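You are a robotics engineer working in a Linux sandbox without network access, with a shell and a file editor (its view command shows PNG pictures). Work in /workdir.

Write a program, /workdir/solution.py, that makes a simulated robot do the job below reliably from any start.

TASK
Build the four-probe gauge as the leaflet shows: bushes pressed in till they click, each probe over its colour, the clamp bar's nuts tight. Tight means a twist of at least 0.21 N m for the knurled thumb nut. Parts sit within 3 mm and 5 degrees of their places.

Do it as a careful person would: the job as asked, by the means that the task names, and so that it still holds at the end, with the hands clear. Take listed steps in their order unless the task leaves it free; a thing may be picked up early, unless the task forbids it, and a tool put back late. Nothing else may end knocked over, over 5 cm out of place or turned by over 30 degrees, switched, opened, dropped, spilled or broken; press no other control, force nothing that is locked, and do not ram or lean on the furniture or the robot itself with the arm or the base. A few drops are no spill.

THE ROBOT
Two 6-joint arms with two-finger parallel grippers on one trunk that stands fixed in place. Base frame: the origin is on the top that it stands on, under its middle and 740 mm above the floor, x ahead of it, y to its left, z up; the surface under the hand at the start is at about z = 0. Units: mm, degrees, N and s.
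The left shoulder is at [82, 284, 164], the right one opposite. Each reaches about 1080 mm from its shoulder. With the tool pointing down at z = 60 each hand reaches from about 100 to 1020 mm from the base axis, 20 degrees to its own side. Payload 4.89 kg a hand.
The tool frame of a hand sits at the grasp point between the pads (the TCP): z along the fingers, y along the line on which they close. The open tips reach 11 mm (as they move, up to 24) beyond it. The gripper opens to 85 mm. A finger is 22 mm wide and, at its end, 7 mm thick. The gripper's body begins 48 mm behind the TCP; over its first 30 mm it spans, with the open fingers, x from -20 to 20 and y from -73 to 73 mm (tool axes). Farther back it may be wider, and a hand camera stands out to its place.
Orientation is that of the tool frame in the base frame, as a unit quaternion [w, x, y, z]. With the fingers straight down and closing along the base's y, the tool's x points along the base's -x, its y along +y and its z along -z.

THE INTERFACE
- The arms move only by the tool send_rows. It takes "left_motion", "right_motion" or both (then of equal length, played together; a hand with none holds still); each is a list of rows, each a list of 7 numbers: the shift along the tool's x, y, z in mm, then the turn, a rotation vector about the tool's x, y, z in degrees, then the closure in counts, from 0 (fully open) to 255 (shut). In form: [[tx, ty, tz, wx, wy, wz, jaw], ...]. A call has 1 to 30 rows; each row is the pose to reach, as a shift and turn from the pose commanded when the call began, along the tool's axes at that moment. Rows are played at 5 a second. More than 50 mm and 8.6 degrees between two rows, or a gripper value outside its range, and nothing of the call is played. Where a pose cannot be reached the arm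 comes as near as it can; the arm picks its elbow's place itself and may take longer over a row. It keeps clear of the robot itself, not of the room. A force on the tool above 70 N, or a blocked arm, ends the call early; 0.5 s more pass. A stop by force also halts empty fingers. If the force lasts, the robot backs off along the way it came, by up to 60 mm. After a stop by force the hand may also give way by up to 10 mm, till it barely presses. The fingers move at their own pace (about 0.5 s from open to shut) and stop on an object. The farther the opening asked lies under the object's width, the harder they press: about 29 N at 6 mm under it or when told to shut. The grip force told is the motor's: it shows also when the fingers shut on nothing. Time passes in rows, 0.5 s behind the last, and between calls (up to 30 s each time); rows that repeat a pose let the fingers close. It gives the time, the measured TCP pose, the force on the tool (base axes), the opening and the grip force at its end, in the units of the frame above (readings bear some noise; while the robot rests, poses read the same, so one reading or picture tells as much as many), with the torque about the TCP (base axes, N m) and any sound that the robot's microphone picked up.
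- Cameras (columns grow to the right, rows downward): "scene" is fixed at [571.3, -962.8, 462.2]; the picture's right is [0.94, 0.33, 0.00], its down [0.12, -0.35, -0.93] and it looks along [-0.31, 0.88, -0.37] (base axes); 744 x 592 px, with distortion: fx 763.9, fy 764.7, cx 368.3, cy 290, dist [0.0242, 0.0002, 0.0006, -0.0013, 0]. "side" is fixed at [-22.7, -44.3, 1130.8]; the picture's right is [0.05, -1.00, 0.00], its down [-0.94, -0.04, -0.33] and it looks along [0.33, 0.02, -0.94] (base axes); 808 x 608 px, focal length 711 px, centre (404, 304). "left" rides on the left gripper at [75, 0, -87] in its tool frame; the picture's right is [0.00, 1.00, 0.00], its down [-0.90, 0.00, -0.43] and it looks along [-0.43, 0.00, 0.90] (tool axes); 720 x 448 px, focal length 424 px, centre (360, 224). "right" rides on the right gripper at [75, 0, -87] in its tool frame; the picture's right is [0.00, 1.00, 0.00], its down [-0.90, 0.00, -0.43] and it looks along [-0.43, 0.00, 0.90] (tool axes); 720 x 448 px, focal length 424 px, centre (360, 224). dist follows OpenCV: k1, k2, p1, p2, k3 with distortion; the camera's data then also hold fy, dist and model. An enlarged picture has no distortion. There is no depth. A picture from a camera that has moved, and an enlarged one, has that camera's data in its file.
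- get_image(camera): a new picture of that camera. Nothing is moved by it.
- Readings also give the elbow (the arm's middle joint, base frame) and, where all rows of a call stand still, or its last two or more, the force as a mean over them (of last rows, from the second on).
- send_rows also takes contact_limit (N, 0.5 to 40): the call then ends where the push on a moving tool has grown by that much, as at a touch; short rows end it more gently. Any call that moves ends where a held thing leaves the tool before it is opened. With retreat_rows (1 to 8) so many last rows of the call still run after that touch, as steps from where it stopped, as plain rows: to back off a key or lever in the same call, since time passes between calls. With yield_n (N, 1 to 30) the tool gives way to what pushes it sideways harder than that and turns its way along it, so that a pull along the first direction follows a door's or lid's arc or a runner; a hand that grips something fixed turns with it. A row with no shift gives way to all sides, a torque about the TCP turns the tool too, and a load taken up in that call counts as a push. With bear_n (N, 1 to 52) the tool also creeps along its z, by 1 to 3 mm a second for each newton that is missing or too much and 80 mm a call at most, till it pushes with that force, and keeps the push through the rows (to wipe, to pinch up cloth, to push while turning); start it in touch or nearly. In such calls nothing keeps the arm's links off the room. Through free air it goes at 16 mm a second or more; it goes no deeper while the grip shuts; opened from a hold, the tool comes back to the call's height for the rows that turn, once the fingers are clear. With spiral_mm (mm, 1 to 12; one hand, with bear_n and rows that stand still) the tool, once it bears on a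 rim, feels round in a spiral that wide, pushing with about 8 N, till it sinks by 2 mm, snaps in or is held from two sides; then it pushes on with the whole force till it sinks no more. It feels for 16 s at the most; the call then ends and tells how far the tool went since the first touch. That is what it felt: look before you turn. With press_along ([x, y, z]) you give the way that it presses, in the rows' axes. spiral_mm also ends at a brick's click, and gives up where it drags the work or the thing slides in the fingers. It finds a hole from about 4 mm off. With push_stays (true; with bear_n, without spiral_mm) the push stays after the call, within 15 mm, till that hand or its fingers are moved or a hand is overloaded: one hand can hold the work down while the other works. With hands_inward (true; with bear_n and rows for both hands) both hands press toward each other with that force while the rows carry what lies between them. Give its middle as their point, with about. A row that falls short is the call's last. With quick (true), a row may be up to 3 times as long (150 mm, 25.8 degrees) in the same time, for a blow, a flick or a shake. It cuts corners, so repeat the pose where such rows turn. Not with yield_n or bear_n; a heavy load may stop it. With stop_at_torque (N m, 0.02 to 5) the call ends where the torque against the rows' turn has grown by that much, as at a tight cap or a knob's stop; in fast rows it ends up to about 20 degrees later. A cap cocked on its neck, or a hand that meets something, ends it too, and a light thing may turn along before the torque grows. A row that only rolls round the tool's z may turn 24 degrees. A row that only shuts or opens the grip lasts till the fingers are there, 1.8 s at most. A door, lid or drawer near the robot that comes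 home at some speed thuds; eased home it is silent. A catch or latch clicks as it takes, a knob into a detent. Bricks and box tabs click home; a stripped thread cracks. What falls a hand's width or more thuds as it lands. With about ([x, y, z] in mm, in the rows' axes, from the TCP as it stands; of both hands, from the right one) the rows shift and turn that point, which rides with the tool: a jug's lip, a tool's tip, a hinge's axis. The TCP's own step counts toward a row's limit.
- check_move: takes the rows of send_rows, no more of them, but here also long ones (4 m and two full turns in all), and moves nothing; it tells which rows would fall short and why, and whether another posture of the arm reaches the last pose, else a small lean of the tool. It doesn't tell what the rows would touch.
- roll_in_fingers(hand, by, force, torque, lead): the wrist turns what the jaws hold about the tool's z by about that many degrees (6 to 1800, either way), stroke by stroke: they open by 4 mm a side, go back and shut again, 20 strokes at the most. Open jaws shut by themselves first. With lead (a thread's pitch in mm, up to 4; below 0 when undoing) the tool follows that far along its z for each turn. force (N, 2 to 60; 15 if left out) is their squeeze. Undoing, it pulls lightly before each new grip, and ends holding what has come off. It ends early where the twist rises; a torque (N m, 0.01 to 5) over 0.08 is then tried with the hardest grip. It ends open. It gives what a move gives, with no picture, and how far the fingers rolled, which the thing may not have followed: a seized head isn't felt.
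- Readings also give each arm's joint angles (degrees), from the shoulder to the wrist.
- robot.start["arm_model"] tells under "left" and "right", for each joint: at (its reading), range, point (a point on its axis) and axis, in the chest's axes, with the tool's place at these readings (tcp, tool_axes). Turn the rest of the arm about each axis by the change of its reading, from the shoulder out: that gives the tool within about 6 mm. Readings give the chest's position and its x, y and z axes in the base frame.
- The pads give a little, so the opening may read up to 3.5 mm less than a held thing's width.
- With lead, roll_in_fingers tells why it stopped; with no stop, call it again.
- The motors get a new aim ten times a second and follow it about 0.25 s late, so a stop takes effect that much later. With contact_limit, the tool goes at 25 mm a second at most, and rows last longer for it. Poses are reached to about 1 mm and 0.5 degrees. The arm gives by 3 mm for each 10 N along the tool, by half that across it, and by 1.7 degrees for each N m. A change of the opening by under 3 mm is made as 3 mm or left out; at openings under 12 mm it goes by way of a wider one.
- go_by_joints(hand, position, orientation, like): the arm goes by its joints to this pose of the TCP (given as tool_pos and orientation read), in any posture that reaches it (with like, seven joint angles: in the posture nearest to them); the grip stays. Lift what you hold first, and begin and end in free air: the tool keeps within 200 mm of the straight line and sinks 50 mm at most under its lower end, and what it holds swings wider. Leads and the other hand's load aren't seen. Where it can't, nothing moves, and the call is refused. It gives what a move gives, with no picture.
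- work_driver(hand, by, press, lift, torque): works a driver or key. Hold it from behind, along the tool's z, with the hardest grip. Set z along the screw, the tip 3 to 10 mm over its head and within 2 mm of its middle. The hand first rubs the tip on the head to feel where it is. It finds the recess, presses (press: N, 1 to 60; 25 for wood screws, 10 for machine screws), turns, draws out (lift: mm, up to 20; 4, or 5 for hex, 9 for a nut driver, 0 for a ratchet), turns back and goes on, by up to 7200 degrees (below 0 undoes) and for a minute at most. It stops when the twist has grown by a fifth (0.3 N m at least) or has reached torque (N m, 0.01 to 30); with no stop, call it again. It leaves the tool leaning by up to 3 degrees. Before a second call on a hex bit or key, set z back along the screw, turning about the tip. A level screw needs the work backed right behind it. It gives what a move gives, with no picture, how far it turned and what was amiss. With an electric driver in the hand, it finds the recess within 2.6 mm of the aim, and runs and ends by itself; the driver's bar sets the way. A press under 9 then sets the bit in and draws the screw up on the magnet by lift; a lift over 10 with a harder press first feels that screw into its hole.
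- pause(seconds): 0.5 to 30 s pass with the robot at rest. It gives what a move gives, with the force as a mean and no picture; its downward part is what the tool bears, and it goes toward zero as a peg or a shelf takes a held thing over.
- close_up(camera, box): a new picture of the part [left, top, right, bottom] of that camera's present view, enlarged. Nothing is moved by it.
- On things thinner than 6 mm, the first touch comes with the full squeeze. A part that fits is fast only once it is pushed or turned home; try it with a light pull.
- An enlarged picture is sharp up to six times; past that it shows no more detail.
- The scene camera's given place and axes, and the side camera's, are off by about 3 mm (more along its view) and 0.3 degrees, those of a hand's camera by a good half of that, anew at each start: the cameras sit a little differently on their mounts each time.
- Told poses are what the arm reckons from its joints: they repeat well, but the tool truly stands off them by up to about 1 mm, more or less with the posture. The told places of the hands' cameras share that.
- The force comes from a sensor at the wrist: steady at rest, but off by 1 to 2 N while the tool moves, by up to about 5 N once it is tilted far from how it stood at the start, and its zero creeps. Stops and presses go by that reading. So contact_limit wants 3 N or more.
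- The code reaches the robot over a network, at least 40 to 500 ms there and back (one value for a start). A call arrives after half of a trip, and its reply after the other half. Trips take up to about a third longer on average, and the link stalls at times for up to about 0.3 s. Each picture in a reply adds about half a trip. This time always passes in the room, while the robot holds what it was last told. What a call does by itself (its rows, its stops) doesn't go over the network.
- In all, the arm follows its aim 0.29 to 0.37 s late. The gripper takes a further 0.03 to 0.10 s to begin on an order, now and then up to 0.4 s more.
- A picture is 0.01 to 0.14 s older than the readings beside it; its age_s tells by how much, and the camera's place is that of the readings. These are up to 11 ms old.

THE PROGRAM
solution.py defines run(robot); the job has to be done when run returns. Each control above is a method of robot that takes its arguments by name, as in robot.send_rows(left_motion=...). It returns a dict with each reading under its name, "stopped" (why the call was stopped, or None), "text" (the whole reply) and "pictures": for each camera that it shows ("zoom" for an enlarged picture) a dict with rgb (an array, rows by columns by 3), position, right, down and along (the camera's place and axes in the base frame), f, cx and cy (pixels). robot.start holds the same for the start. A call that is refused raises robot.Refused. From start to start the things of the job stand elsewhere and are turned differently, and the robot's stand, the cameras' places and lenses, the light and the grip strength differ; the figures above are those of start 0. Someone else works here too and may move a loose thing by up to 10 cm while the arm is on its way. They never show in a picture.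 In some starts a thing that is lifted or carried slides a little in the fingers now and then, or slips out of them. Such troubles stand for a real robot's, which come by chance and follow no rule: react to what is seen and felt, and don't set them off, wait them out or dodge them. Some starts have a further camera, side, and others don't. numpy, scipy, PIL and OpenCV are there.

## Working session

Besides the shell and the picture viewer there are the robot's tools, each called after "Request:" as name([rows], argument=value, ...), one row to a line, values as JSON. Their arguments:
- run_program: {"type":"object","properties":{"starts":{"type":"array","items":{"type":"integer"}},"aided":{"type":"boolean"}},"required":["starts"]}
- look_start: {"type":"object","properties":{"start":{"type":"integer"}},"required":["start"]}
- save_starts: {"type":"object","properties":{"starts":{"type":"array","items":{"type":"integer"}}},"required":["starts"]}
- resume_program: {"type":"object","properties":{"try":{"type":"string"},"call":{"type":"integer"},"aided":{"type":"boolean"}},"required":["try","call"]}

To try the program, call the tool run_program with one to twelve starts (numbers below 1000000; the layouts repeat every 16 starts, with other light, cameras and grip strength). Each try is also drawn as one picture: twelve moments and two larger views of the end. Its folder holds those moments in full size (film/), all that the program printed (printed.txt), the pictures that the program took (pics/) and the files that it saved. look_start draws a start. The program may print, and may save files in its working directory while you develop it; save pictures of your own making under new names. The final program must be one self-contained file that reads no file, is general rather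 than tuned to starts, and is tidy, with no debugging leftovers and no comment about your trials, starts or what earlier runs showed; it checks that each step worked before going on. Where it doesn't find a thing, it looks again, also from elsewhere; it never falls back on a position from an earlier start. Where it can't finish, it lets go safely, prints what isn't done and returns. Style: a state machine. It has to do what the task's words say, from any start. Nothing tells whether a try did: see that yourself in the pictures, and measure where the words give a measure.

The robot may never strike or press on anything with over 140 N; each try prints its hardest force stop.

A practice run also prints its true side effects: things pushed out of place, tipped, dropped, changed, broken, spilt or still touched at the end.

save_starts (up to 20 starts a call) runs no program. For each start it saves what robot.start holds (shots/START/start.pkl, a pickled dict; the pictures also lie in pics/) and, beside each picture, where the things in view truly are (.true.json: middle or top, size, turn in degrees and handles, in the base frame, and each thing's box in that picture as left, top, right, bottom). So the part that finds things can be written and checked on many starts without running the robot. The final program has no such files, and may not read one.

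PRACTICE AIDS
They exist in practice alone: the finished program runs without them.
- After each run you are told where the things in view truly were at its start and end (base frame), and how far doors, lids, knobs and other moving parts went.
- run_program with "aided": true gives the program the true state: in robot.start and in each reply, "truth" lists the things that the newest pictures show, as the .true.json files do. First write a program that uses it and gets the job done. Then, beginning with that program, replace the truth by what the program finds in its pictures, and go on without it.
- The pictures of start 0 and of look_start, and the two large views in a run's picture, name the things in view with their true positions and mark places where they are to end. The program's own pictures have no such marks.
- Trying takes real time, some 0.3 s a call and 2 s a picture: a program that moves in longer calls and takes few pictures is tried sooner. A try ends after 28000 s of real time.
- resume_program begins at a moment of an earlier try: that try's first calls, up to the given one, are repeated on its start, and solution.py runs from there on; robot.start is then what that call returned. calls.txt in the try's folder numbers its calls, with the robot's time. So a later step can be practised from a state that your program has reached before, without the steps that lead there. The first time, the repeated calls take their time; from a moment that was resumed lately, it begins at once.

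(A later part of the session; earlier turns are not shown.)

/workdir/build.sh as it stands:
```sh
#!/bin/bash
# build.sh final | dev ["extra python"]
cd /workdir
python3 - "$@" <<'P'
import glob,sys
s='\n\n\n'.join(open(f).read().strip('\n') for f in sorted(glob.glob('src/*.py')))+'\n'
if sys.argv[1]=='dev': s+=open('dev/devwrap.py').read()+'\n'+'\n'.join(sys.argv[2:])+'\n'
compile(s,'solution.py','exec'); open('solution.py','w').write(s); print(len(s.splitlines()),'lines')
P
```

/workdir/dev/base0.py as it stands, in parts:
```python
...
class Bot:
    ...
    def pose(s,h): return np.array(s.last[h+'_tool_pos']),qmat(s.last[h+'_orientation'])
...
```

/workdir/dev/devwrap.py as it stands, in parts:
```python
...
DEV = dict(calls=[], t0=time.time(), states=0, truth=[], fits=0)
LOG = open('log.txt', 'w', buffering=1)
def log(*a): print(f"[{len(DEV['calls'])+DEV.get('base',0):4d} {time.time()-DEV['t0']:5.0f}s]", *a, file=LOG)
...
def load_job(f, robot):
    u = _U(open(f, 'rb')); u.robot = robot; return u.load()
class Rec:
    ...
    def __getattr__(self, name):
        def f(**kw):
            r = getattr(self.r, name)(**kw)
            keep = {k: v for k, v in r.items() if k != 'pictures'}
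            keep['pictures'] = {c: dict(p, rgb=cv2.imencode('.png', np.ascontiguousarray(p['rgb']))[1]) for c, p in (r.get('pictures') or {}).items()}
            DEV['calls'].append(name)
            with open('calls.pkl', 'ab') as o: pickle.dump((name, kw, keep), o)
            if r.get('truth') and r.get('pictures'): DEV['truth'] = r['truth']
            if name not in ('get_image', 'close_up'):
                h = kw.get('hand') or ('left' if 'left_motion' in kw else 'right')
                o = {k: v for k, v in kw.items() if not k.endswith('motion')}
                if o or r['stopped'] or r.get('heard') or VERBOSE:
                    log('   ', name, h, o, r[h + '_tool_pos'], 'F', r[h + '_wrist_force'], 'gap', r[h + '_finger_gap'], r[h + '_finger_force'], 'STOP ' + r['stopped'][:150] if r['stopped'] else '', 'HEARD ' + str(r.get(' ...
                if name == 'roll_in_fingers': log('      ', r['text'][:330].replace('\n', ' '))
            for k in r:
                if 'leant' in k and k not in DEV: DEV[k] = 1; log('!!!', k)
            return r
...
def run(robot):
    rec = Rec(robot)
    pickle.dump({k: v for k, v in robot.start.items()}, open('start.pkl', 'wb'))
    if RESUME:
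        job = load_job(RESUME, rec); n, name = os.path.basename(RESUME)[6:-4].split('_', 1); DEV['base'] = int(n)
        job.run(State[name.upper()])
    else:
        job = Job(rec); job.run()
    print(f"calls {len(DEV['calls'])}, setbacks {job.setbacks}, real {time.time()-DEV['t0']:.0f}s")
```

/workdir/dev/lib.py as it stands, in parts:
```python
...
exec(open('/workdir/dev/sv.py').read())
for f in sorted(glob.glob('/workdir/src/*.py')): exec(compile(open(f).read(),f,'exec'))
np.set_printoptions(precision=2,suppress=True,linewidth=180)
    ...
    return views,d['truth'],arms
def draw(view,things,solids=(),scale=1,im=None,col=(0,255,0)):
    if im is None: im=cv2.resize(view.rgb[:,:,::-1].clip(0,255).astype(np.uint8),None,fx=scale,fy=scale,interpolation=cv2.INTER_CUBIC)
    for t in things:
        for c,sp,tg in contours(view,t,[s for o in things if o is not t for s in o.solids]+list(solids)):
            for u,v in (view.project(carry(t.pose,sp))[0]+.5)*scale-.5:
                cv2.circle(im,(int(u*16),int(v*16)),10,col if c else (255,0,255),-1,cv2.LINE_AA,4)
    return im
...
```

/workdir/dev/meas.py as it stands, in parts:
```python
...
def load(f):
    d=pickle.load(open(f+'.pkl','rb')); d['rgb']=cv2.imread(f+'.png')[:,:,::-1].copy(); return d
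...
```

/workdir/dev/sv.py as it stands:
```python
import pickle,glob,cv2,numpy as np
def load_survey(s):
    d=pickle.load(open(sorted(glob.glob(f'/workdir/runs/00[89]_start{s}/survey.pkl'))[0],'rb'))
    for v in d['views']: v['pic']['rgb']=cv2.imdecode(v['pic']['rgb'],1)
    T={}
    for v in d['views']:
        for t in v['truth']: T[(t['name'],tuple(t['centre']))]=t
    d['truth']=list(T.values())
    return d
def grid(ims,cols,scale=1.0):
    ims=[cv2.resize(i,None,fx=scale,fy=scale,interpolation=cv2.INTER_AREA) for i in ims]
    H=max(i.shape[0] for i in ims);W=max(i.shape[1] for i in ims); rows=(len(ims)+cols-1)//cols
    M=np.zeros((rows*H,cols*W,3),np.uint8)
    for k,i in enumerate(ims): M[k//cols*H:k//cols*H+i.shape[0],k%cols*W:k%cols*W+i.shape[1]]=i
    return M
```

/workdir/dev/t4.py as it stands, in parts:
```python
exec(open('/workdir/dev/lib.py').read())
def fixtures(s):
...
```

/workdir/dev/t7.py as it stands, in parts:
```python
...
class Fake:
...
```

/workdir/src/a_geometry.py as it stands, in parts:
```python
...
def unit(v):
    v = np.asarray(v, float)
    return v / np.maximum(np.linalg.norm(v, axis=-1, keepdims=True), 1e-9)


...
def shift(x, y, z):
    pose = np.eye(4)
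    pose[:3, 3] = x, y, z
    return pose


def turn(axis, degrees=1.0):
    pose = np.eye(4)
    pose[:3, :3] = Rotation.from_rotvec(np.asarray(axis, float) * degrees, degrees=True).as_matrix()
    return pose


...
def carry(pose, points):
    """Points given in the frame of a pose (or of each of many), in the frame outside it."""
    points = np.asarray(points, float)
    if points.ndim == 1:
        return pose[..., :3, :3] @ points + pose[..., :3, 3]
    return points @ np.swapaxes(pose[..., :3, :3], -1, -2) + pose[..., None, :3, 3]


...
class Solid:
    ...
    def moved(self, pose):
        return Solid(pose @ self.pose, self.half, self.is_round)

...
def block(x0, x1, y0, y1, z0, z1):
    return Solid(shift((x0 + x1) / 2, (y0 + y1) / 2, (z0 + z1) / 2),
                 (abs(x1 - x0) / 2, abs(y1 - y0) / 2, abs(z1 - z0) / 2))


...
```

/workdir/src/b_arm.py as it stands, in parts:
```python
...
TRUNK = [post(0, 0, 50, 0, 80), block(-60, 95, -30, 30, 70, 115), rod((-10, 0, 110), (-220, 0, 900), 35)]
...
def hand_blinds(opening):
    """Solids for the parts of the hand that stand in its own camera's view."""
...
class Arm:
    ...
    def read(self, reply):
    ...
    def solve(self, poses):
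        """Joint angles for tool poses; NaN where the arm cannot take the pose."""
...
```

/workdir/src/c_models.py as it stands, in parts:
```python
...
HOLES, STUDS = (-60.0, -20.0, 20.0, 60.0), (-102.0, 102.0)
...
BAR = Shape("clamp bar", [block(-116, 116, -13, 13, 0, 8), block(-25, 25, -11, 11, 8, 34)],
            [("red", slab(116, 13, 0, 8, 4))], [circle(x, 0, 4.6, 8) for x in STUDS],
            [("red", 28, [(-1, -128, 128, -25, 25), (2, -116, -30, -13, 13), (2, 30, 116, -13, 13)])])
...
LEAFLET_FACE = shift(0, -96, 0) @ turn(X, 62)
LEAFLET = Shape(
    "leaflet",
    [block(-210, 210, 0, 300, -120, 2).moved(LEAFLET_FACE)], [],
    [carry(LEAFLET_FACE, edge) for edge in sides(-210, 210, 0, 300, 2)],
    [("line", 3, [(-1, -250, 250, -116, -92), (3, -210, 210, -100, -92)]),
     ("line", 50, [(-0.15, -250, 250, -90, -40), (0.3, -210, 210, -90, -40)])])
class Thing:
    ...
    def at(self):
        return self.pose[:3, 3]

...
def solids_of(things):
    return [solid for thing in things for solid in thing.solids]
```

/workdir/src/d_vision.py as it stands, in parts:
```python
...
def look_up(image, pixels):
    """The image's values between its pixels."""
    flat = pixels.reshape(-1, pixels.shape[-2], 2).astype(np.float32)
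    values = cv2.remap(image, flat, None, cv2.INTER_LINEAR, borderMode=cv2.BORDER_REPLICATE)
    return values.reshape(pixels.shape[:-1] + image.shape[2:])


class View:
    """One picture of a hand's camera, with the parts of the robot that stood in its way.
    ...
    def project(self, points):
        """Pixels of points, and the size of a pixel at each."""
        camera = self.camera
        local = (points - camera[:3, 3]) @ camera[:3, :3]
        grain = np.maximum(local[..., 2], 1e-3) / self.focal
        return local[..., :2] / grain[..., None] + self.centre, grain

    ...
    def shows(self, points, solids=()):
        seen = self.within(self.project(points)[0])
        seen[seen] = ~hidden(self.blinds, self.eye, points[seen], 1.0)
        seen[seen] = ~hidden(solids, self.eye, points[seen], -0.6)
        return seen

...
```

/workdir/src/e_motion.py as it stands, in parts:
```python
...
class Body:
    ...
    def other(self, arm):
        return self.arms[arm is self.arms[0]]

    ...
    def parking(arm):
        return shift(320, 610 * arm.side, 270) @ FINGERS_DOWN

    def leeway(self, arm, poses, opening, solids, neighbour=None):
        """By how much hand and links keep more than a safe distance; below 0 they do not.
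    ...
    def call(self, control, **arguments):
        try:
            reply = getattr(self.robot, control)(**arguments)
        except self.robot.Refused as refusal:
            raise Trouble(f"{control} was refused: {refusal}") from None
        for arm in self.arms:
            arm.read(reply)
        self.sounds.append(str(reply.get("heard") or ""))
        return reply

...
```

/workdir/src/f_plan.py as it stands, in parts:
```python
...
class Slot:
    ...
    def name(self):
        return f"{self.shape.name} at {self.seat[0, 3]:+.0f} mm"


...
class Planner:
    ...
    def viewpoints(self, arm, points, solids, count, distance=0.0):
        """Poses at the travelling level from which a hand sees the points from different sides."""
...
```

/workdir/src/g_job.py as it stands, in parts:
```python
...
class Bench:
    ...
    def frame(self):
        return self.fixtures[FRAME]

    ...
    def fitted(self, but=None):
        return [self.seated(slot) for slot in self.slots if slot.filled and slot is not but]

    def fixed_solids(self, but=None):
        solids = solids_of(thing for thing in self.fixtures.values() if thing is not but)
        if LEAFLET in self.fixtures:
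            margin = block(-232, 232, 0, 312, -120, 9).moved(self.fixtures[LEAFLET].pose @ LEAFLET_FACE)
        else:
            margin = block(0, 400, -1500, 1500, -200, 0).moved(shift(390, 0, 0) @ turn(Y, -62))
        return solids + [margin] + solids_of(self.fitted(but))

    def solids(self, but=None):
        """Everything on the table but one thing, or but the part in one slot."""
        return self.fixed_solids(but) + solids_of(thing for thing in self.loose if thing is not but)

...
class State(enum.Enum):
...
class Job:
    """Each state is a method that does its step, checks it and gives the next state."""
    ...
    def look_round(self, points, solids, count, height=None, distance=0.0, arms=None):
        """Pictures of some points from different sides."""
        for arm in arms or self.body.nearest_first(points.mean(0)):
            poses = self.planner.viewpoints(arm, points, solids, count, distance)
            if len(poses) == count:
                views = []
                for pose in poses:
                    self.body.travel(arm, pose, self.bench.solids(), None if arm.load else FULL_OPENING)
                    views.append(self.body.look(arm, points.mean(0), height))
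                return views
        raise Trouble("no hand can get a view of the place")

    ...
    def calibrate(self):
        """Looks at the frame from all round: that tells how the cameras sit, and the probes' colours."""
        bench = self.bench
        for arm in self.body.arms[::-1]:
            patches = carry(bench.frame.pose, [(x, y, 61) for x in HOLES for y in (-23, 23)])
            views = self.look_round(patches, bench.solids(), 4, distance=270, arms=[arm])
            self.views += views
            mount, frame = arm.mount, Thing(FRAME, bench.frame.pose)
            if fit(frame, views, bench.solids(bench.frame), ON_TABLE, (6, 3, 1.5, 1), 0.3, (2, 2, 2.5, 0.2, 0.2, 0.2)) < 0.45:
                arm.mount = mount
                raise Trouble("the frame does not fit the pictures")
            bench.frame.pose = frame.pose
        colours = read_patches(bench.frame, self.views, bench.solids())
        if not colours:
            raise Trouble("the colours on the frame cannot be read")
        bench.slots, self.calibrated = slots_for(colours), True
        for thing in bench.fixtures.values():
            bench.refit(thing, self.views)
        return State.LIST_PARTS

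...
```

```bash
cd /workdir; python3 - <<'P'
f='src/e_motion.py'; s=open(f).read()
s=s.replace('''        for arm in self.arms:
            arm.read(reply)
''','''        for arm in self.arms:
            if arm.name + "_tool_pos" in reply:
                arm.read(reply)
''')
open(f,'w').write(s)
f='dev/devwrap.py'; s=open(f).read()
s=s.replace('''    if RESUME:
        job = load_job(RESUME, rec); n, name = os.path.basename(RESUME)[6:-4].split('_', 1); DEV['base'] = int(n)
        job.run(State[name.upper()])
    else:
        job = Job(rec); job.run()
''','''    try:
        if RESUME:
            job = load_job(RESUME, rec); n, name = os.path.basename(RESUME)[6:-4].split('_', 1); DEV['base'] = int(n)
            job.run(State[name.upper()])
        else:
            job = Job(rec); job.run()
    except Exception as e:
        import traceback; log('CRASH', traceback.format_exc()); print('CRASH', repr(e)[:200]); raise SystemExit(1)
''')
open(f,'w').write(s)
P
python3 - <<'P'
import pickle
f=open('/workdir/runs/011_start0/calls.pkl','rb')
for i in range(5):
    n,kw,r=pickle.load(f); print(n,list(r.keys()), r['text'][:200] if i==4 else '', {k:list(v) for k,v in r['pictures'].items()})
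P
./build.sh dev "STOP=lambda job,name,r: name=='press' or job.setbacks>1"
```

```text
send_rows ['stopped', 'text', 'clock', 'left_tool_pos', 'left_orientation', 'left_wrist_force', 'left_wrist_torque', 'left_finger_gap', 'left_finger_force', 'left_joint angles', 'left_elbow', 'right_tool_pos', 'right_orientation', 'right_wrist_force', 'right_wrist_torque', 'right_finger_gap', 'right_finger_force', 'right_joint angles', 'right_elbow', "left joints allow a turn about the tool's z of", 'chest position', 'chest axes', 'truth', 'pictures']  {}
send_rows ['stopped', 'text', 'clock', 'left_tool_pos', 'left_orientation', 'left_wrist_force', 'left_wrist_torque', 'left_finger_gap', 'left_finger_force', 'left_joint angles', 'left_elbow', 'right_tool_pos', 'right_orientation', 'right_wrist_force', 'right_wrist_torque', 'right_finger_gap', 'right_finger_force', 'right_joint angles', 'right_elbow', "right joints allow a turn about the tool's z of", 'chest position', 'chest axes', 'truth', 'pictures']  {}
send_rows ['stopped', 'text', 'clock', 'left_tool_pos', 'left_orientation', 'left_wrist_force', 'left_wrist_torque', 'left_finger_gap', 'left_finger_force', 'left_joint angles', 'left_elbow', 'right_tool_pos', 'right_orientation', 'right_wrist_force', 'right_wrist_torque', 'right_finger_gap', 'right_finger_force', 'right_joint angles', 'right_elbow', "left joints allow a turn about the tool's z of", 'chest position', 'chest axes', 'truth', 'pictures']  {}
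send_rows ['stopped', 'text', 'clock', 'left_tool_pos', 'left_orientation', 'left_wrist_force', 'left_wrist_torque', 'left_finger_gap', 'left_finger_force', 'left_joint angles', 'left_elbow', 'right_tool_pos', 'right_orientation', 'right_wrist_force', 'right_wrist_torque', 'right_finger_gap', 'right_finger_force', 'right_joint angles', 'right_elbow', "right joints allow a turn about the tool's z of", 'chest position', 'chest axes', 'truth', 'pictures']  {}
get_image ['stopped', 'text', 'taken', 'truth', 'pictures'] taken {'right': ['position', 'right', 'down', 'along', 'f', 'cx', 'cy', 'age_s', 'rgb']}
1916 lines
```

Request:
run_program(starts=[2], aided=true)

```text
start 2: the program ran to its end; ended at 269 s after 129 calls; force stops 0; side effects: none; picture: runs/012_start2/film.png
truly, at the start (base frame, mm): gauge frame middle [253.0, -75.0, 67.0], turned 98.0 degrees; red gauge probe middle [279.0, 321.0, 7.0], turned 81.0 degrees; yellow gauge probe middle [363.0, 251.0, 48.0], turned -90.0 degrees; green gauge probe middle [339.0, 333.0, 7.0], turned 123.0 degrees; blue gauge probe middle [363.0, 203.0, 45.0], turned -90.0 degrees; red clamp bar middle [366.0, -371.0, 37.0], turned -87.0 degrees; brass guide bush middle [402.0, 146.0, 21.0], turned -167.0 degrees; brass guide bush middle [402.0, 240.0, 21.0], turned -12.0 degrees; brass guide bush middle [419.0, 62.0, 11.0], turned -176.0 degrees; brass guide bush middle [323.0, 117.0, 21.0], turned -105.0 degrees; knurled thumb nut middle [400.0, -280.0, 16.0], turned 8.0 degrees; knurled thumb nut middle [263.0, -400.0, 16.0], turned -176.0 degrees; leaflet middle [555.0, -72.0, 133.0], turned -95.0 degrees; bush board middle [318.0, 179.0, 17.0], turned -90.0 degrees
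truly, at the end (base frame, mm): gauge frame middle [253.0, -75.0, 67.0], turned 98.0 degrees; red gauge probe middle [279.0, 321.0, 7.0], turned 81.0 degrees; yellow gauge probe middle [363.0, 251.0, 48.0], turned -90.0 degrees; green gauge probe middle [339.0, 333.0, 7.0], turned 123.0 degrees; blue gauge probe middle [363.0, 203.0, 45.0], turned -90.0 degrees; red clamp bar middle [366.0, -371.0, 37.0], turned -87.0 degrees; brass guide bush middle [402.0, 146.0, 21.0], turned -167.0 degrees; brass guide bush middle [402.0, 240.0, 21.0], turned -12.0 degrees; brass guide bush middle [419.0, 62.0, 11.0], turned -176.0 degrees; brass guide bush middle [250.0, -55.0, 69.0], turned -88.0 degrees; knurled thumb nut middle [400.0, -280.0, 16.0], turned 8.0 degrees; knurled thumb nut middle [263.0, -400.0, 16.0], turned -176.0 degrees; bush board middle [318.0, 179.0, 17.0], turned -90.0 degrees; white wiping cloth middle [254.0, -773.0, 18.0], its own corners [[295.0, -857.0, 1.0], [218.0, -820.0, 1.0], [207.0, -773.0, 1.0], [290.0, -643.0, 1.0]], 30% lying open; leaflet middle [555.0, -72.0, 133.0], turned -95.0 degrees; clamp bar board middle [321.0, -374.0, 10.0], turned -87.0 degrees
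calibrate: the colours on the frame cannot be read
calls 129, setbacks 1, real 223s
```

```bash
cd /workdir; cut -c1-220 runs/012_start2/log.txt; ls runs/012_start2
```

```text
[   0     0s] STATE withdraw None
[   2     2s] STATE survey None
[  28    36s] STATE calibrate None
[  37    52s]       fit calibrate q 0.79 moved [ 0.1 -0.6  0.2] 0.1deg frame [253.  -74.8   0.5] tilt 0 (err [0.  0.2 0.5] true tilt 0)
[  47    66s]       fit calibrate q 0.81 moved [-0.8 -0.7  0.1] 0.2deg frame [252.2 -75.5   0.6] tilt 0 (err [-0.8 -0.5  0.6] true tilt 0)
[  47    70s] TROUBLE the colours on the frame cannot be read
[  47    70s] STATE recover None
[  47    70s] STATE survey None
[  72   103s]       fit refit q 0.70 moved [0.4 0.9 0.8] 0.2deg frame [252.7 -74.6   1.4] tilt 0 (err [-0.3  0.4  1.4] true tilt 0)
[  72   103s]       fit refit q 0.60 moved [-1.1 -0.7  1.7] 0.2deg bush board [318.  178.5  -0.1] tilt 0
[  72   104s]       fit refit q 0.50 moved [2.3 0.7 0.4] 0.1deg bar board [ 321.8 -373.6   -1.3] tilt 0 (err [ 0.8  0.4 -1.3] true tilt 0)
[  72   104s]       fit refit q 0.00 moved [0. 0. 0.] 0.0deg leaflet [557.5 -73.8   1.4] tilt 0
[  72   105s] STATE calibrate None
[  80   118s]       fit calibrate q 0.77 moved [ 0.1 -0.4 -0.7] 0.0deg frame [252.8 -75.    0.7] tilt 0 (err [-0.2  0.   0.7] true tilt 0)
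[  90   136s]       fit calibrate q 0.76 moved [-0.6 -0.5 -0. ] 0.1deg frame [252.2 -75.4   0.6] tilt 0 (err [-0.8 -0.4  0.6] true tilt 0)
[  90   139s]       fit refit q 0.74 moved [0.3 0.4 0.5] 0.1deg frame [252.6 -75.    1.1] tilt 0 (err [-0.4 -0.   1.1] true tilt 0)
[  90   139s]       fit refit q 0.64 moved [0.1 0.1 0.3] 0.1deg bush board [318.1 178.6   0.2] tilt 0 (err [ 0.1 -0.4  0.2] true tilt 0)
[  90   140s]       fit refit q 0.43 moved [-0.2 -1.1  1.6] 0.2deg bar board [ 321.6 -374.7    0.3] tilt 0 (err [ 0.6 -0.7  0.3] true tilt 0)
[  90   140s]       fit refit q 0.00 moved [0. 0. 0.] 0.0deg leaflet [557.2 -83.9   0.6] tilt 0 (err [ 28.6 -14.2 -27.6] true tilt 0)
[  90   140s] mounts [array([ 76.22,  -1.35, -88.92]), array([ 75.19,  -0.67, -87.09])] ['blue probe at -60 mm', 'green probe at -20 mm', 'yellow probe at +20 mm', 'red probe at +60 mm']
[  90   140s] STATE list_parts None
[  90   143s]       part 1.00 bush [418.8  52.   10.5] tilt 90 (err [-0.7 -2.  -0.5] true tilt 90)
[  90   143s]       part 0.83 bush [402.2 144.6  27.6] tilt 5 (err [ 0.9 -1.5 -1.4] true tilt 0)
[  90   144s]       part 0.64 bush [322.7 116.7  27.4] tilt 5 (err [-0.   0.4 -1.6] true tilt 0)
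[  90   144s]       part 0.89 bush [402.5 239.8  27.8] tilt 2 (err [ 0.7 -0.1 -1.2] true tilt 0)
[  90   146s]       part 0.72 blue probe [363.  202.4  72.6] tilt 2 (err [ 0.8 -1.5 -0.4] true tilt 0)
[  90   148s]       part 0.63 green probe [361.2 344.9  10.1] tilt 81 (err [ 1.1 -1.  -1. ] true tilt 84)
[  90   149s]       part 0.88 yellow probe [363.1 251.1  78.5] tilt 1 (err [ 0.6  0.3 -0.5] true tilt 0)
[  90   151s]       part 0.59 red probe [258.7 326.   12.3] tilt 80 (err [-0.2 -3.1  1.4] true tilt 83)
[  90   152s]       part 0.29 red probe [504.5 -21.5 101.9] tilt 95 (err [ 231.2 -321.3   96.6] true tilt 83)
[  90   153s]       part 0.78 nut [ 401.  -281.5   15.9] tilt 13 (err [ 1.  -1.5 -0.1] true tilt 0)
[  90   154s]       part 0.52 nut [ 264.3 -398.6   14.5] tilt 4 (err [ 1.3  1.4 -1.5] true tilt 0)
[  90   154s] STATE choose None
[  90   154s] STATE examine bush at -60 mm
[  96   170s]       fit refit q 0.82 moved [-0.1  0.1 -0.4] 0.2deg bush board [318.  178.7  -0.2] tilt 0 (err [ 0.  -0.3 -0.2] true tilt 0)
[  96   170s]       part 0.82 bush [322.6 116.3  28.8] tilt 0 (err [-0.4 -0.6 -0.2] true tilt 0)
[  96   170s] STATE pick bush at -60 mm
[  96   173s]       grasp 2.6s left cost 0.1 direct True w 22.0 open 35.0 tilt 0 lean 0 camside True at [ 0.   -0.   16.89] tcp [322.57 116.28  45.7 ]
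[  99   179s]       fit pick q 0.55 moved [-0.2  0.2 -0.2] 0.4deg bush [322.3 116.5  28.6] tilt 0 (err [-0.7 -0.5 -0.4] true tilt 0)
[ 101   184s]     send_rows left {'contact_limit': 6} [321.8, 116.7, 46.1] F [0.8, 0.8, -0.6] gap 34.9 0.1  
[ 103   188s]     send_rows left {'contact_limit': 25} [322.1, 116.6, 85.8] F [-0.2, 0.6, -0.2] gap 22.0 24.4  
[ 104   191s] STATE insert bush at -60 mm
[ 106   194s]       fit refit q 0.72 moved [-0.8 -0.4 -0.1] 0.1deg frame [251.8 -75.4   1. ] tilt 0 (err [-1.2 -0.4  1. ] true tilt 0)
[ 107   195s]       load [ 0.18  0.   17.75] axis [ 0. -0. -1.] lean 0.2 [0.63, 0.64, 0.14, 0.57, 0.44, 0.33, 0.63, 0.62, 0.21] bush [249.7 -55.2 179.1] tilt 1 (err [-1.3 -0.2  0.1] true tilt 0)
[ 109   197s]       fit refit q 0.72 moved [ 0.3 -0.3 -0.2] 0.0deg frame [252.1 -75.7   0.8] tilt 0 (err [-0.9 -0.7  0.8] true tilt 0)
[ 110   198s]       load [ 0.21  0.02 17.65] axis [ 0. -0. -1.] lean 0.2 [0.72, 0.18, 0.16, 0.74, 0.33, 0.43, 0.74, 0.67, 0.69] bush [250.  -56.1 178.6] tilt 0 (err [-1.  -1.1 -0.4] true tilt 0)
[ 112   200s]       fit refit q 0.71 moved [-0.2 -0.  -0.1] 0.0deg frame [251.9 -75.7   0.7] tilt 0 (err [-1.1 -0.7  0.7] true tilt 0)
[ 113   201s]       load [ 0.32  0.02 17.43] axis [ 0. -0. -1.] lean 0.2 [0.76, 0.17, 0.1, 0.76, 0.74, 0.5, 0.78, 0.74, 0.72] bush [249.9 -55.9 179.2] tilt 0 (err [-1.1 -0.9  0.2] true tilt 0)
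[ 115   204s]       fit refit q 0.69 moved [ 0.   0.2 -0.1] 0.1deg frame [251.9 -75.6   0.6] tilt 0 (err [-1.1 -0.6  0.6] true tilt 0)
[ 116   205s]       load [ 0.35  0.02 17.36] axis [-0. -0. -1.] lean 0.3 [0.74, 0.18, 0.09, 0.76, 0.67, 0.53, 0.76, 0.7, 0.7] bush [248.9 -55.7 103.6] tilt 0 (err [-1.1 -0.7  0.6] true tilt 0)
[ 118   209s]     send_rows left {'contact_limit': 7} [248.9, -55.8, 101.2] F [-0.1, 0.9, -0.2] gap 22.0 24.5  
[ 119   210s]     send_rows left {'contact_limit': 9} [248.8, -56.0, 98.5] F [-0.5, 0.6, -0.1] gap 22.0 24.2  
[ 122   213s] STATE confirm bush at -20 mm
[ 124   215s]       fit refit q 0.71 moved [0.1 0.  0. ] 0.0deg frame [251.9 -75.5   0.6] tilt 0 (err [-1.1 -0.5  0.6] true tilt 0)
[ 124   215s]       fit sits q 0.83 moved [-0.3 -0.1  0.1] 0.3deg bush [248.8 -55.8  78.4] tilt 0 (err [-1.2 -0.8  0.4] true tilt 0)
[ 124   215s] STATE press bush at -20 mm
[ 127   221s]     send_rows left {'contact_limit': 34.0} [249.7, -56.2, 105.1] F [0.4, 0.3, 1.4] gap 0.0 24.7 STOP stopped in row 23 (left hand): the force on the tool changed by as much as was asked; the commanded pose 
calls.pkl
calls.txt
film
film.png
log.txt
pics
printed.txt
solution.py
start.pkl
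state_0000_withdraw.pkl
state_0002_survey.pkl
state_0028_calibrate.pkl
state_0047_recover.pkl
state_0047_survey.pkl
state_0072_calibrate.pkl
state_0090_examine.pkl
state_0090_list_parts.pkl
state_0096_pick.pkl
state_0104_insert.pkl
state_0122_confirm.pkl
state_0124_press.pkl
```

```bash
cd /workdir; export OMP_NUM_THREADS=1 OPENBLAS_NUM_THREADS=1
cat > dev/rep.py <<'P'
"""offline access to recorded runs: job,R=snap(run,prefix)"""
import glob,sys,os,time,pickle
_cwd=os.getcwd(); os.makedirs('/tmp/rep',exist_ok=True)
for f in sorted(glob.glob('/workdir/src/*.py')): exec(compile(open(f).read(),f,'exec'))
exec(compile(open('/workdir/dev/devwrap.py').read().replace("open('log.txt', 'w', buffering=1)","sys.stdout"),'devwrap','exec'))
DEV['replay']=True
_lib=open('/workdir/dev/lib.py').read(); exec('def draw'+_lib.split('def draw')[1])
def grid(ims,cols,scale=1):
    ims=[cv2.resize(i,None,fx=scale,fy=scale,interpolation=cv2.INTER_AREA) for i in ims]
    H=max(i.shape[0] for i in ims);W=max(i.shape[1] for i in ims); M=np.zeros((-(-len(ims)//cols)*H,cols*W,3),np.uint8)
    for k,i in enumerate(ims): M[k//cols*H:k//cols*H+i.shape[0],k%cols*W:k%cols*W+i.shape[1]]=i
    return M
def calls(run):
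    out=[]; f=open(f'/workdir/runs/{run}/calls.pkl','rb')
    try:
        while 1: out.append(pickle.load(f))
    except EOFError: return out
class Diverged(Exception): pass
class Replay(Rec):
    class Refused(Exception): pass
    def __init__(s,run,n):
        s.start=pickle.load(open(f'/workdir/runs/{run}/start.pkl','rb')); s.calls=calls(run); s.n=n
        first=int(os.path.basename(sorted(glob.glob(f'/workdir/runs/{run}/state_*'))[0])[6:10]); s.n-=first
        for c in s.calls[:s.n]:
            if c[2].get('truth') and c[2]['pictures']: DEV['truth']=c[2]['truth']
    def __getattr__(s,name):
        def f(**kw):
            if s.n>=len(s.calls) or s.calls[s.n][0]!=name: raise Diverged(name)
            r=dict(s.calls[s.n][2]); s.n+=1
            r['pictures']={c:dict(p,rgb=cv2.imdecode(p['rgb'],1)) for c,p in r['pictures'].items()}
            if r.get('truth') and r['pictures']: DEV['truth']=r['truth']
            return r
        return f
def snap(run,prefix):
    f=sorted(glob.glob(f'/workdir/runs/{run}/state_*{prefix}*'))[0]
    R=Replay(run,int(os.path.basename(f)[6:10])); return load_job(f,R),R
def recorded_views(job,R,until):
    """the views that were taken between the snapshot and call number `until` (count from the snapshot)"""
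    views=[]
    for name,kw,r in R.calls[R.n:R.n+until]:
        if name in('get_image','close_up'):
            arm=next(a for a in job.body.arms if a.name==kw['camera']); o=job.body.other(arm); p=list(r['pictures'].values())[0]
            c=arm.pose@arm.mount
            views.append(View(dict(p,rgb=cv2.imdecode(p['rgb'],1)),arm,[s.moved(arm.pose) for s in hand_blinds(arm.opening)]+arm.solids(arm.angles)[:3]+o.solids(o.angles)+TRUNK,(c[2,3]-20)/max(-c[2,2],.6)))
            if r.get('truth'): DEV['truth']=r['truth']
        else:
            for a in job.body.arms: a.read(r)
    return views
P
cat > dev/u1.py <<'P'
exec(open('/workdir/dev/rep.py').read())
job,R=snap('012_start2','0047_recover')
b=job.bench; vs=job.views[-8:]
cv2.imwrite('v/a.png',grid([draw(v,[b.frame]) for v in vs],3,0.7))
for y in (-22.2,22.2):
    spots = carry(b.frame.pose, [[(x + dx, y, z) for dx in (-6, 0, 6) for z in (58, 61, 64)] for x in HOLES])
    for i,v in enumerate(job.views):
        c=unit(v.eye - spots) @ b.frame.pose[:3, 1] * np.sign(y); seen=v.shows(spots,b.solids())&(c>0.2)
        if seen.any():
            hsv=cv2.cvtColor(look_up(v.rgb/v.arm.white,v.project(spots)[0]).astype(np.float32),cv2.COLOR_RGB2HSV)
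            print(y,i,c.mean().round(2),seen.sum(1),np.median(hsv,1).round(2).tolist())
P
python3 dev/u1.py | sed 's/0000[0-9]*//g; s/9999[0-9]*//g'
```

```text
(no output)
```

View /workdir/v/a.png

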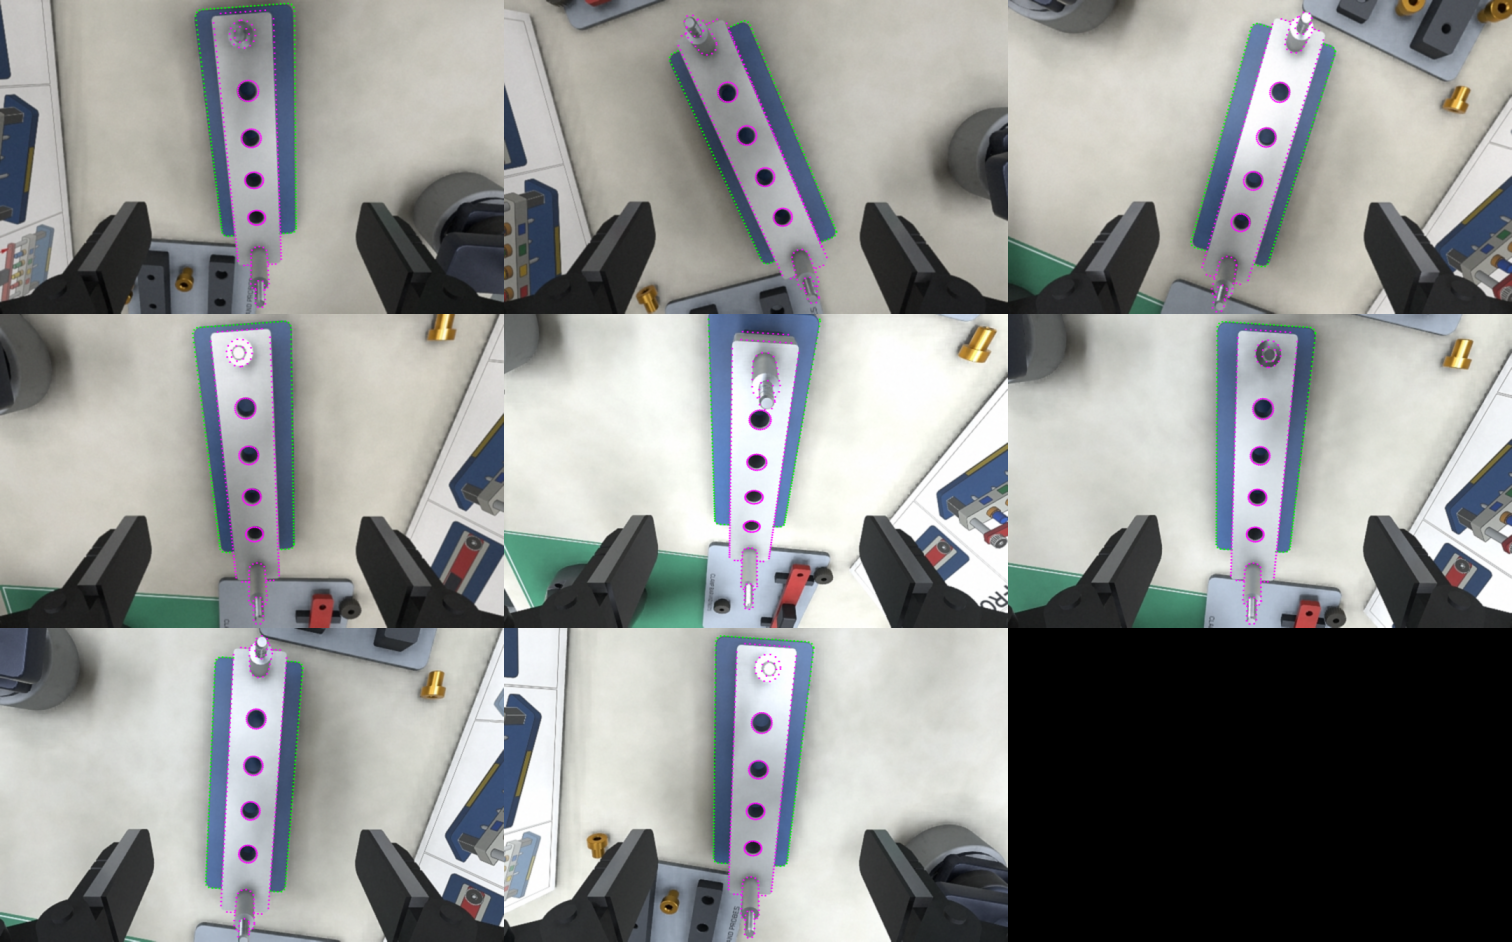

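```bash
cd /workdir; export OMP_NUM_THREADS=1 OPENBLAS_NUM_THREADS=1
cat > dev/t9.py <<'P'
import sys; S=int(sys.argv[1]); sys.argv=sys.argv[:1]
exec(open('/workdir/dev/t7.py').read().split('for s in map')[0])
for s in range(16):
    views,truth,arms,things=fixtures(s); st=pickle.load(open(f'shots/{s}/start.pkl','rb')); job=Job(Fake(st)); b=job.bench
    for a in job.body.arms: a.pose=a.commanded=job.body.parking(a); a.angles=a.solve(a.pose)
    b.fixtures={t.shape:t for t in things if t.shape is not BAR and t.at[0]<1000}
    out=f'{s} {job.body.arms[0].shoulder} {job.body.arms[1].shoulder}'
    for a in job.body.arms:
        out+=f' {a.name} park {job.body.leeway(a,job.body.parking(a)[None],85,b.solids())}'
        for y in (-15,15):
            pts=carry(b.frame.pose,[(x,y,30) for x in HOLES])
            P=job.planner.viewpoints(a,pts,b.solids(),2,270)
            out+=str([round(float(unit((p@a.mount)[:3,3]-pts.mean(0))@b.frame.pose[:3,1]),2) for p in P])
    print(out)
P
python3 dev/t9.py 1
```

```text
0 [ 60.  420.2 164.2] [  60.  -419.8  164.2] left park [16.][-0.32, -0.29][0.36, 0.55] right park [16.][-0.4, -0.38][0.38, 0.4]
1 [ 60.  419.9 164.1] [  60.  -420.1  164.1] left park [16.][-0.35, -0.25][0.37, 0.34] right park [16.][-0.33, -0.56][0.28, 0.48]
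2 [ 60.  420.  164.1] [  60.  -420.   164.1] left park [16.][-0.31, -0.35][0.49, 0.45] right park [16.][-0.37, -0.41][0.41, 0.37]
3 [ 60. 420. 164.] [  60. -420.  164.] left park [16.][-0.58, -0.29][0.25, 0.5] right park [16.][-0.39, -0.39][0.53, 0.39]
4 [ 60.1 419.9 163.9] [  60.1 -420.1  163.9] left park [16.][-0.6, -0.4][0.3, 0.29] right park [16.][-0.27, -0.33][0.49, 0.27]
5 [ 60.  419.9 164.1] [  60.  -420.1  164.1] left park [16.][-0.35, -0.34][0.37, 0.41] right park [16.][-0.61, -0.28][0.29, 0.48]
6 [ 59.9 420.  163.9] [  59.9 -420.   163.9] left park [16.][-0.27, -0.49][0.4, 0.6] right park [16.][-0.26, -0.5][0.34, 0.26]
7 [ 59.9 420.  164. ] [  59.9 -420.   164. ] left park [16.][-0.33, -0.28][0.39, 0.53] right park [16.][-0.36, -0.55][0.25, 0.5]
8 [ 60.1 419.9 164. ] [  60.1 -420.1  164. ] left park [16.][-0.57, -0.3][0.41, 0.59] right park [16.][-0.41, -0.52][0.6, 0.37]
9 [ 60.1 419.9 164. ] [  60.1 -420.1  164. ] left park [16.][-0.57, -0.3][0.34, 0.51] right park [16.][-0.38, -0.4][0.4, 0.38]
10 [ 60.  419.9 164. ] [  60.  -420.1  164. ] left park [16.][-0.31, -0.29][0.54, 0.37] right park [16.][-0.54, -0.37][0.34, 0.59]
11 [ 60.1 420.1 164. ] [  60.1 -419.9  164. ] left park [16.][-0.34, -0.32][0.26, 0.59] right park [16.][-0.3, -0.47][0.31, 0.3]
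12 [ 59.8 419.9 164. ] [  59.8 -420.1  164. ] left park [16.][-0.34, -0.59][0.25, 0.5] right park [16.][-0.29, -0.47][0.31, 0.57]
13 [ 60.1 420.2 163.9] [  60.1 -419.8  163.9] left park [16.][-0.54, -0.38][0.26, 0.31] right park [16.][-0.3, -0.31][0.57, 0.3]
14 [ 60.1 419.9 164.1] [  60.1 -420.1  164.1] left park [16.][-0.4, -0.33][0.32, 0.46] right park [16.][-0.61, -0.33][0.34, 0.44]
15 [ 60.  420.1 163.9] [  60.  -419.9  163.9] left park [16.][-0.48, -0.29][0.36, 0.38] right park [16.][-0.39, -0.53][0.6, 0.4]
```

```bash
cd /workdir; python3 - <<'P'
f='src/g_job.py'; s=open(f).read()
s=s.replace('''            patches = carry(bench.frame.pose, [(x, y, 61) for x in HOLES for y in (-23, 23)])
            views = self.look_round(patches, bench.solids(), 4, distance=270, arms=[arm])
''','''            views = []
            for side in (-15, 15):
                under_beam = carry(bench.frame.pose, [(x, side, 30) for x in HOLES])
                views += self.look_round(under_beam, bench.solids(), 2, distance=290, arms=[arm])
''')
s=s.replace('''        if LEAFLET in self.fixtures:
            margin = block(-232, 232, 0, 312, -120, 9).moved(self.fixtures[LEAFLET].pose @ LEAFLET_FACE)
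        else:
            margin = block(0, 400, -1500, 1500, -200, 0).moved(shift(390, 0, 0) @ turn(Y, -62))
        return solids + [margin] + solids_of(self.fitted(but))
''','''        leaflet = self.fixtures.get(LEAFLET)
        if not leaflet:
            solids.append(block(0, 400, -1500, 1500, -200, 0).moved(shift(390, 0, 0) @ turn(Y, -62)))
        elif leaflet is not but:
            solids.append(block(-232, 232, 0, 312, -120, 9).moved(leaflet.pose @ LEAFLET_FACE))
        return solids + solids_of(self.fitted(but))
''')
open(f,'w').write(s)
P
./build.sh dev "STOP=lambda job,name,r: job.setbacks>5"
```

```text
1919 lines
```

Request:
run_program(starts=[0,2,3,4], aided=true)

```text
start 0: the program ran to its end; ended at 1156 s after 498 calls; force stops 0; side effects: none; picture: runs/013_start0/film.png
truly, at the start (base frame, mm): gauge frame middle [336.0, -85.0, 67.0], turned 102.0 degrees; red gauge probe middle [392.0, 128.0, 15.0], turned 175.0 degrees; yellow gauge probe middle [363.0, 251.0, 48.0], turned -90.0 degrees; green gauge probe middle [246.0, 149.0, 15.0], turned -170.0 degrees; blue gauge probe middle [363.0, 203.0, 45.0], turned -90.0 degrees; red clamp bar middle [355.0, -374.0, 37.0], turned -92.0 degrees; brass guide bush middle [328.0, 366.0, 10.0], turned 13.0 degrees; brass guide bush middle [305.0, 114.0, 21.0], turned -112.0 degrees; brass guide bush middle [397.0, 171.0, 21.0], turned 178.0 degrees; brass guide bush middle [356.0, 62.0, 13.0], turned 140.0 degrees; knurled thumb nut middle [274.0, -445.0, 16.0], turned 52.0 degrees; knurled thumb nut middle [245.0, -269.0, 16.0], turned 57.0 degrees; leaflet middle [545.0, -126.0, 133.0], turned -83.0 degrees
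truly, at the end (base frame, mm): gauge frame middle [336.0, -85.0, 67.0], turned 102.0 degrees; red gauge probe middle [392.0, 128.0, 15.0], turned 175.0 degrees; yellow gauge probe middle [340.0, -104.0, 59.0], turned -131.0 degrees; green gauge probe middle [332.0, -66.0, 65.0], turned 160.0 degrees; blue gauge probe middle [323.0, -26.0, 63.0], turned -84.0 degrees; red clamp bar middle [355.0, -374.0, 37.0], turned -92.0 degrees; brass guide bush middle [348.0, -144.0, 69.0], turned 14.0 degrees; brass guide bush middle [324.0, -26.0, 70.0], turned -143.0 degrees; brass guide bush middle [332.0, -65.0, 69.0], turned 156.0 degrees; brass guide bush middle [340.0, -104.0, 69.0], turned -133.0 degrees; knurled thumb nut middle [274.0, -445.0, 16.0], turned 52.0 degrees; knurled thumb nut middle [245.0, -269.0, 16.0], turned 57.0 degrees; bush board middle [318.0, 179.0, 17.0], turned -90.0 degrees; white wiping cloth middle [254.0, -773.0, 18.0], its own corners [[295.0, -857.0, 1.0], [218.0, -820.0, 1.0], [207.0, -773.0, 1.0], [290.0, -643.0, 1.0]], 30% lying open; leaflet middle [545.0, -126.0, 133.0], turned -83.0 degrees; clamp bar board middle [310.0, -373.0, 10.0], turned -92.0 degrees
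pick: the fingers find no room at the red probe
pick: the fingers find no room at the red probe
pick: the fingers find no room at the red probe
pick: the fingers find no room at the red probe
pick: the fingers find no room at the red probe
pick: the fingers find no room at the red probe
calls 498, setbacks 6, real 1025s

start 2: the program ran to its end; ended at 1211 s after 619 calls; force stops 0; side effects: pg nut1 on the floor; pg nut0 was dropped, not set down; pg nut1 was dropped, not set down; picture: runs/013_start2/film.png
truly, at the start (base frame, mm): gauge frame middle [253.0, -75.0, 67.0], turned 98.0 degrees; red gauge probe middle [279.0, 321.0, 7.0], turned 81.0 degrees; yellow gauge probe middle [363.0, 251.0, 48.0], turned -90.0 degrees; green gauge probe middle [339.0, 333.0, 7.0], turned 123.0 degrees; blue gauge probe middle [363.0, 203.0, 45.0], turned -90.0 degrees; red clamp bar middle [366.0, -371.0, 37.0], turned -87.0 degrees; brass guide bush middle [402.0, 146.0, 21.0], turned -167.0 degrees; brass guide bush middle [402.0, 240.0, 21.0], turned -12.0 degrees; brass guide bush middle [419.0, 62.0, 11.0], turned -176.0 degrees; brass guide bush middle [323.0, 117.0, 21.0], turned -105.0 degrees; knurled thumb nut middle [400.0, -280.0, 16.0], turned 8.0 degrees; knurled thumb nut middle [263.0, -400.0, 16.0], turned -176.0 degrees; leaflet middle [555.0, -72.0, 133.0], turned -95.0 degrees; bush board middle [318.0, 179.0, 17.0], turned -90.0 degrees
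truly, at the end (base frame, mm): gauge frame middle [253.0, -75.0, 67.0], turned 98.0 degrees; red gauge probe middle [262.0, -134.0, 68.0], turned 109.0 degrees; yellow gauge probe middle [256.0, -95.0, 59.0], turned -114.0 degrees; green gauge probe middle [250.0, -55.0, 65.0], turned 21.0 degrees; blue gauge probe middle [245.0, -15.0, 62.0], turned -139.0 degrees; red clamp bar middle [253.0, -74.0, 129.0], turned 98.0 degrees; brass guide bush middle [256.0, -95.0, 69.0], turned -158.0 degrees; brass guide bush middle [245.0, -16.0, 69.0], turned -117.0 degrees; brass guide bush middle [262.0, -134.0, 69.0], turned 135.0 degrees; brass guide bush middle [250.0, -55.0, 69.0], turned -129.0 degrees; knurled thumb nut middle [219.0, -380.0, 14.0], turned -24.0 degrees; knurled thumb nut middle [-126.0, 867.0, -726.0], turned 49.0 degrees; clamp bar board middle [321.0, -374.0, 10.0], turned -87.0 degrees; leaflet middle [556.0, -72.0, 133.0], turned -94.0 degrees
confirm: the nut at +102 mm is not in its place
confirm: the nut at +102 mm is not in its place
confirm: the nut at +102 mm is not in its place
confirm: the nut at +102 mm is not in its place
choose: no nut is in the pictures
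pick: the fingers find no room at the nut
calls 619, setbacks 6, real 1103s

start 3: the program ran to its end; ended at 765 s after 330 calls; force stops 0; side effects: none; picture: runs/013_start3/film.png
truly, at the start (base frame, mm): gauge frame middle [314.0, -46.0, 67.0], turned 161.0 degrees; red gauge probe middle [241.0, 301.0, 7.0], turned 96.0 degrees; yellow gauge probe middle [333.0, 260.0, 48.0], turned -88.0 degrees; green gauge probe middle [282.0, 125.0, 15.0], turned 175.0 degrees; blue gauge probe middle [335.0, 212.0, 45.0], turned -88.0 degrees; red clamp bar middle [365.0, -398.0, 37.0], turned -102.0 degrees; brass guide bush middle [240.0, 86.0, 21.0], turned -163.0 degrees; brass guide bush middle [294.0, 278.0, 21.0], turned 160.0 degrees; brass guide bush middle [332.0, 6.0, 10.0], turned 93.0 degrees; brass guide bush middle [411.0, 289.0, 13.0], turned -17.0 degrees; knurled thumb nut middle [264.0, -260.0, 16.0], turned 130.0 degrees; knurled thumb nut middle [270.0, -332.0, 16.0], turned 121.0 degrees; leaflet middle [571.0, -70.0, 133.0], turned -93.0 degrees
truly, at the end (base frame, mm): gauge frame middle [314.0, -46.0, 67.0], turned 161.0 degrees; red gauge probe middle [241.0, 301.0, 7.0], turned 96.0 degrees; yellow gauge probe middle [333.0, 260.0, 48.0], turned -88.0 degrees; green gauge probe middle [282.0, 125.0, 15.0], turned 175.0 degrees; blue gauge probe middle [335.0, 212.0, 45.0], turned -88.0 degrees; red clamp bar middle [365.0, -398.0, 37.0], turned -102.0 degrees; brass guide bush middle [333.0, -52.0, 69.0], turned -173.0 degrees; brass guide bush middle [295.0, -39.0, 69.0], turned 137.0 degrees; brass guide bush middle [332.0, 6.0, 10.0], turned 93.0 degrees; brass guide bush middle [371.0, -65.0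, 69.0], turned -18.0 degrees; knurled thumb nut middle [264.0, -260.0, 16.0], turned 130.0 degrees; knurled thumb nut middle [270.0, -332.0, 16.0], turned 121.0 degrees; leaflet middle [571.0, -70.0, 133.0], turned -93.0 degrees; bush board middle [291.0, 187.0, 17.0], turned -88.0 degrees; clamp bar board middle [321.0, -388.0, 10.0], turned -102.0 degrees
pick: the bush is not where it was
pick: the fingers find no room at the bush
pick: the fingers find no room at the bush
pick: the fingers find no room at the bush
pick: the fingers find no room at the bush
pick: the fingers find no room at the bush
calls 330, setbacks 6, real 783s

start 4: the program ran to its end; ended at 1432 s after 707 calls; force stops 0; side effects: none; picture: runs/013_start4/film.png
truly, at the start (base frame, mm): gauge frame middle [214.0, -84.0, 67.0], turned -26.0 degrees; red gauge probe middle [173.0, 200.0, 11.0], turned -27.0 degrees; yellow gauge probe middle [313.0, 251.0, 48.0], turned -90.0 degrees; green gauge probe middle [260.0, 265.0, 15.0], turned -147.0 degrees; blue gauge probe middle [313.0, 203.0, 45.0], turned -90.0 degrees; red clamp bar middle [304.0, -403.0, 37.0], turned -94.0 degrees; brass guide bush middle [201.0, 244.0, 21.0], turned 29.0 degrees; brass guide bush middle [267.0, 211.0, 21.0], turned -171.0 degrees; brass guide bush middle [172.0, 25.0, 13.0], turned 48.0 degrees; brass guide bush middle [260.0, 104.0, 21.0], turned -56.0 degrees; knurled thumb nut middle [170.0, -278.0, 12.0], turned 152.0 degrees; knurled thumb nut middle [347.0, -380.0, 16.0], turned -179.0 degrees; leaflet middle [503.0, -110.0, 133.0], turned -96.0 degrees; bush board middle [268.0, 179.0, 17.0], turned -90.0 degrees
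truly, at the end (base frame, mm): gauge frame middle [214.0, -84.0, 67.0], turned -26.0 degrees; red gauge probe middle [160.0, -57.0, 68.0], turned -20.0 degrees; yellow gauge probe middle [196.0, -75.0, 59.0], turned -138.0 degrees; green gauge probe middle [232.0, -93.0, 65.0], turned -48.0 degrees; blue gauge probe middle [268.0, -111.0, 63.0], turned -65.0 degrees; red clamp bar middle [214.0, -85.0, 129.0], turned -26.0 degrees; brass guide bush middle [232.0, -93.0, 69.0], turned -2.0 degrees; brass guide bush middle [196.0, -76.0, 69.0], turned 92.0 degrees; brass guide bush middle [268.0, -111.0, 70.0], turned 67.0 degrees; brass guide bush middle [160.0, -58.0, 69.0], turned -80.0 degrees; knurled thumb nut middle [170.0, -278.0, 12.0], turned 152.0 degrees; knurled thumb nut middle [182.0, -198.0, 14.0], turned -105.0 degrees; clamp bar board middle [259.0, -400.0, 10.0], turned -94.0 degrees; leaflet middle [503.0, -110.0, 133.0], turned -96.0 degrees; bush board middle [268.0, 179.0, 17.0], turned -90.0 degrees
survey: the leaflet is not in the pictures
insert: the green probe at +20 mm does not go in
confirm: the nut at +102 mm is not in its place
pick: the nut is not where it was
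pick: the nut is not where it was
pick: the nut is not where it was
calls 707, setbacks 6, real 1312s
```

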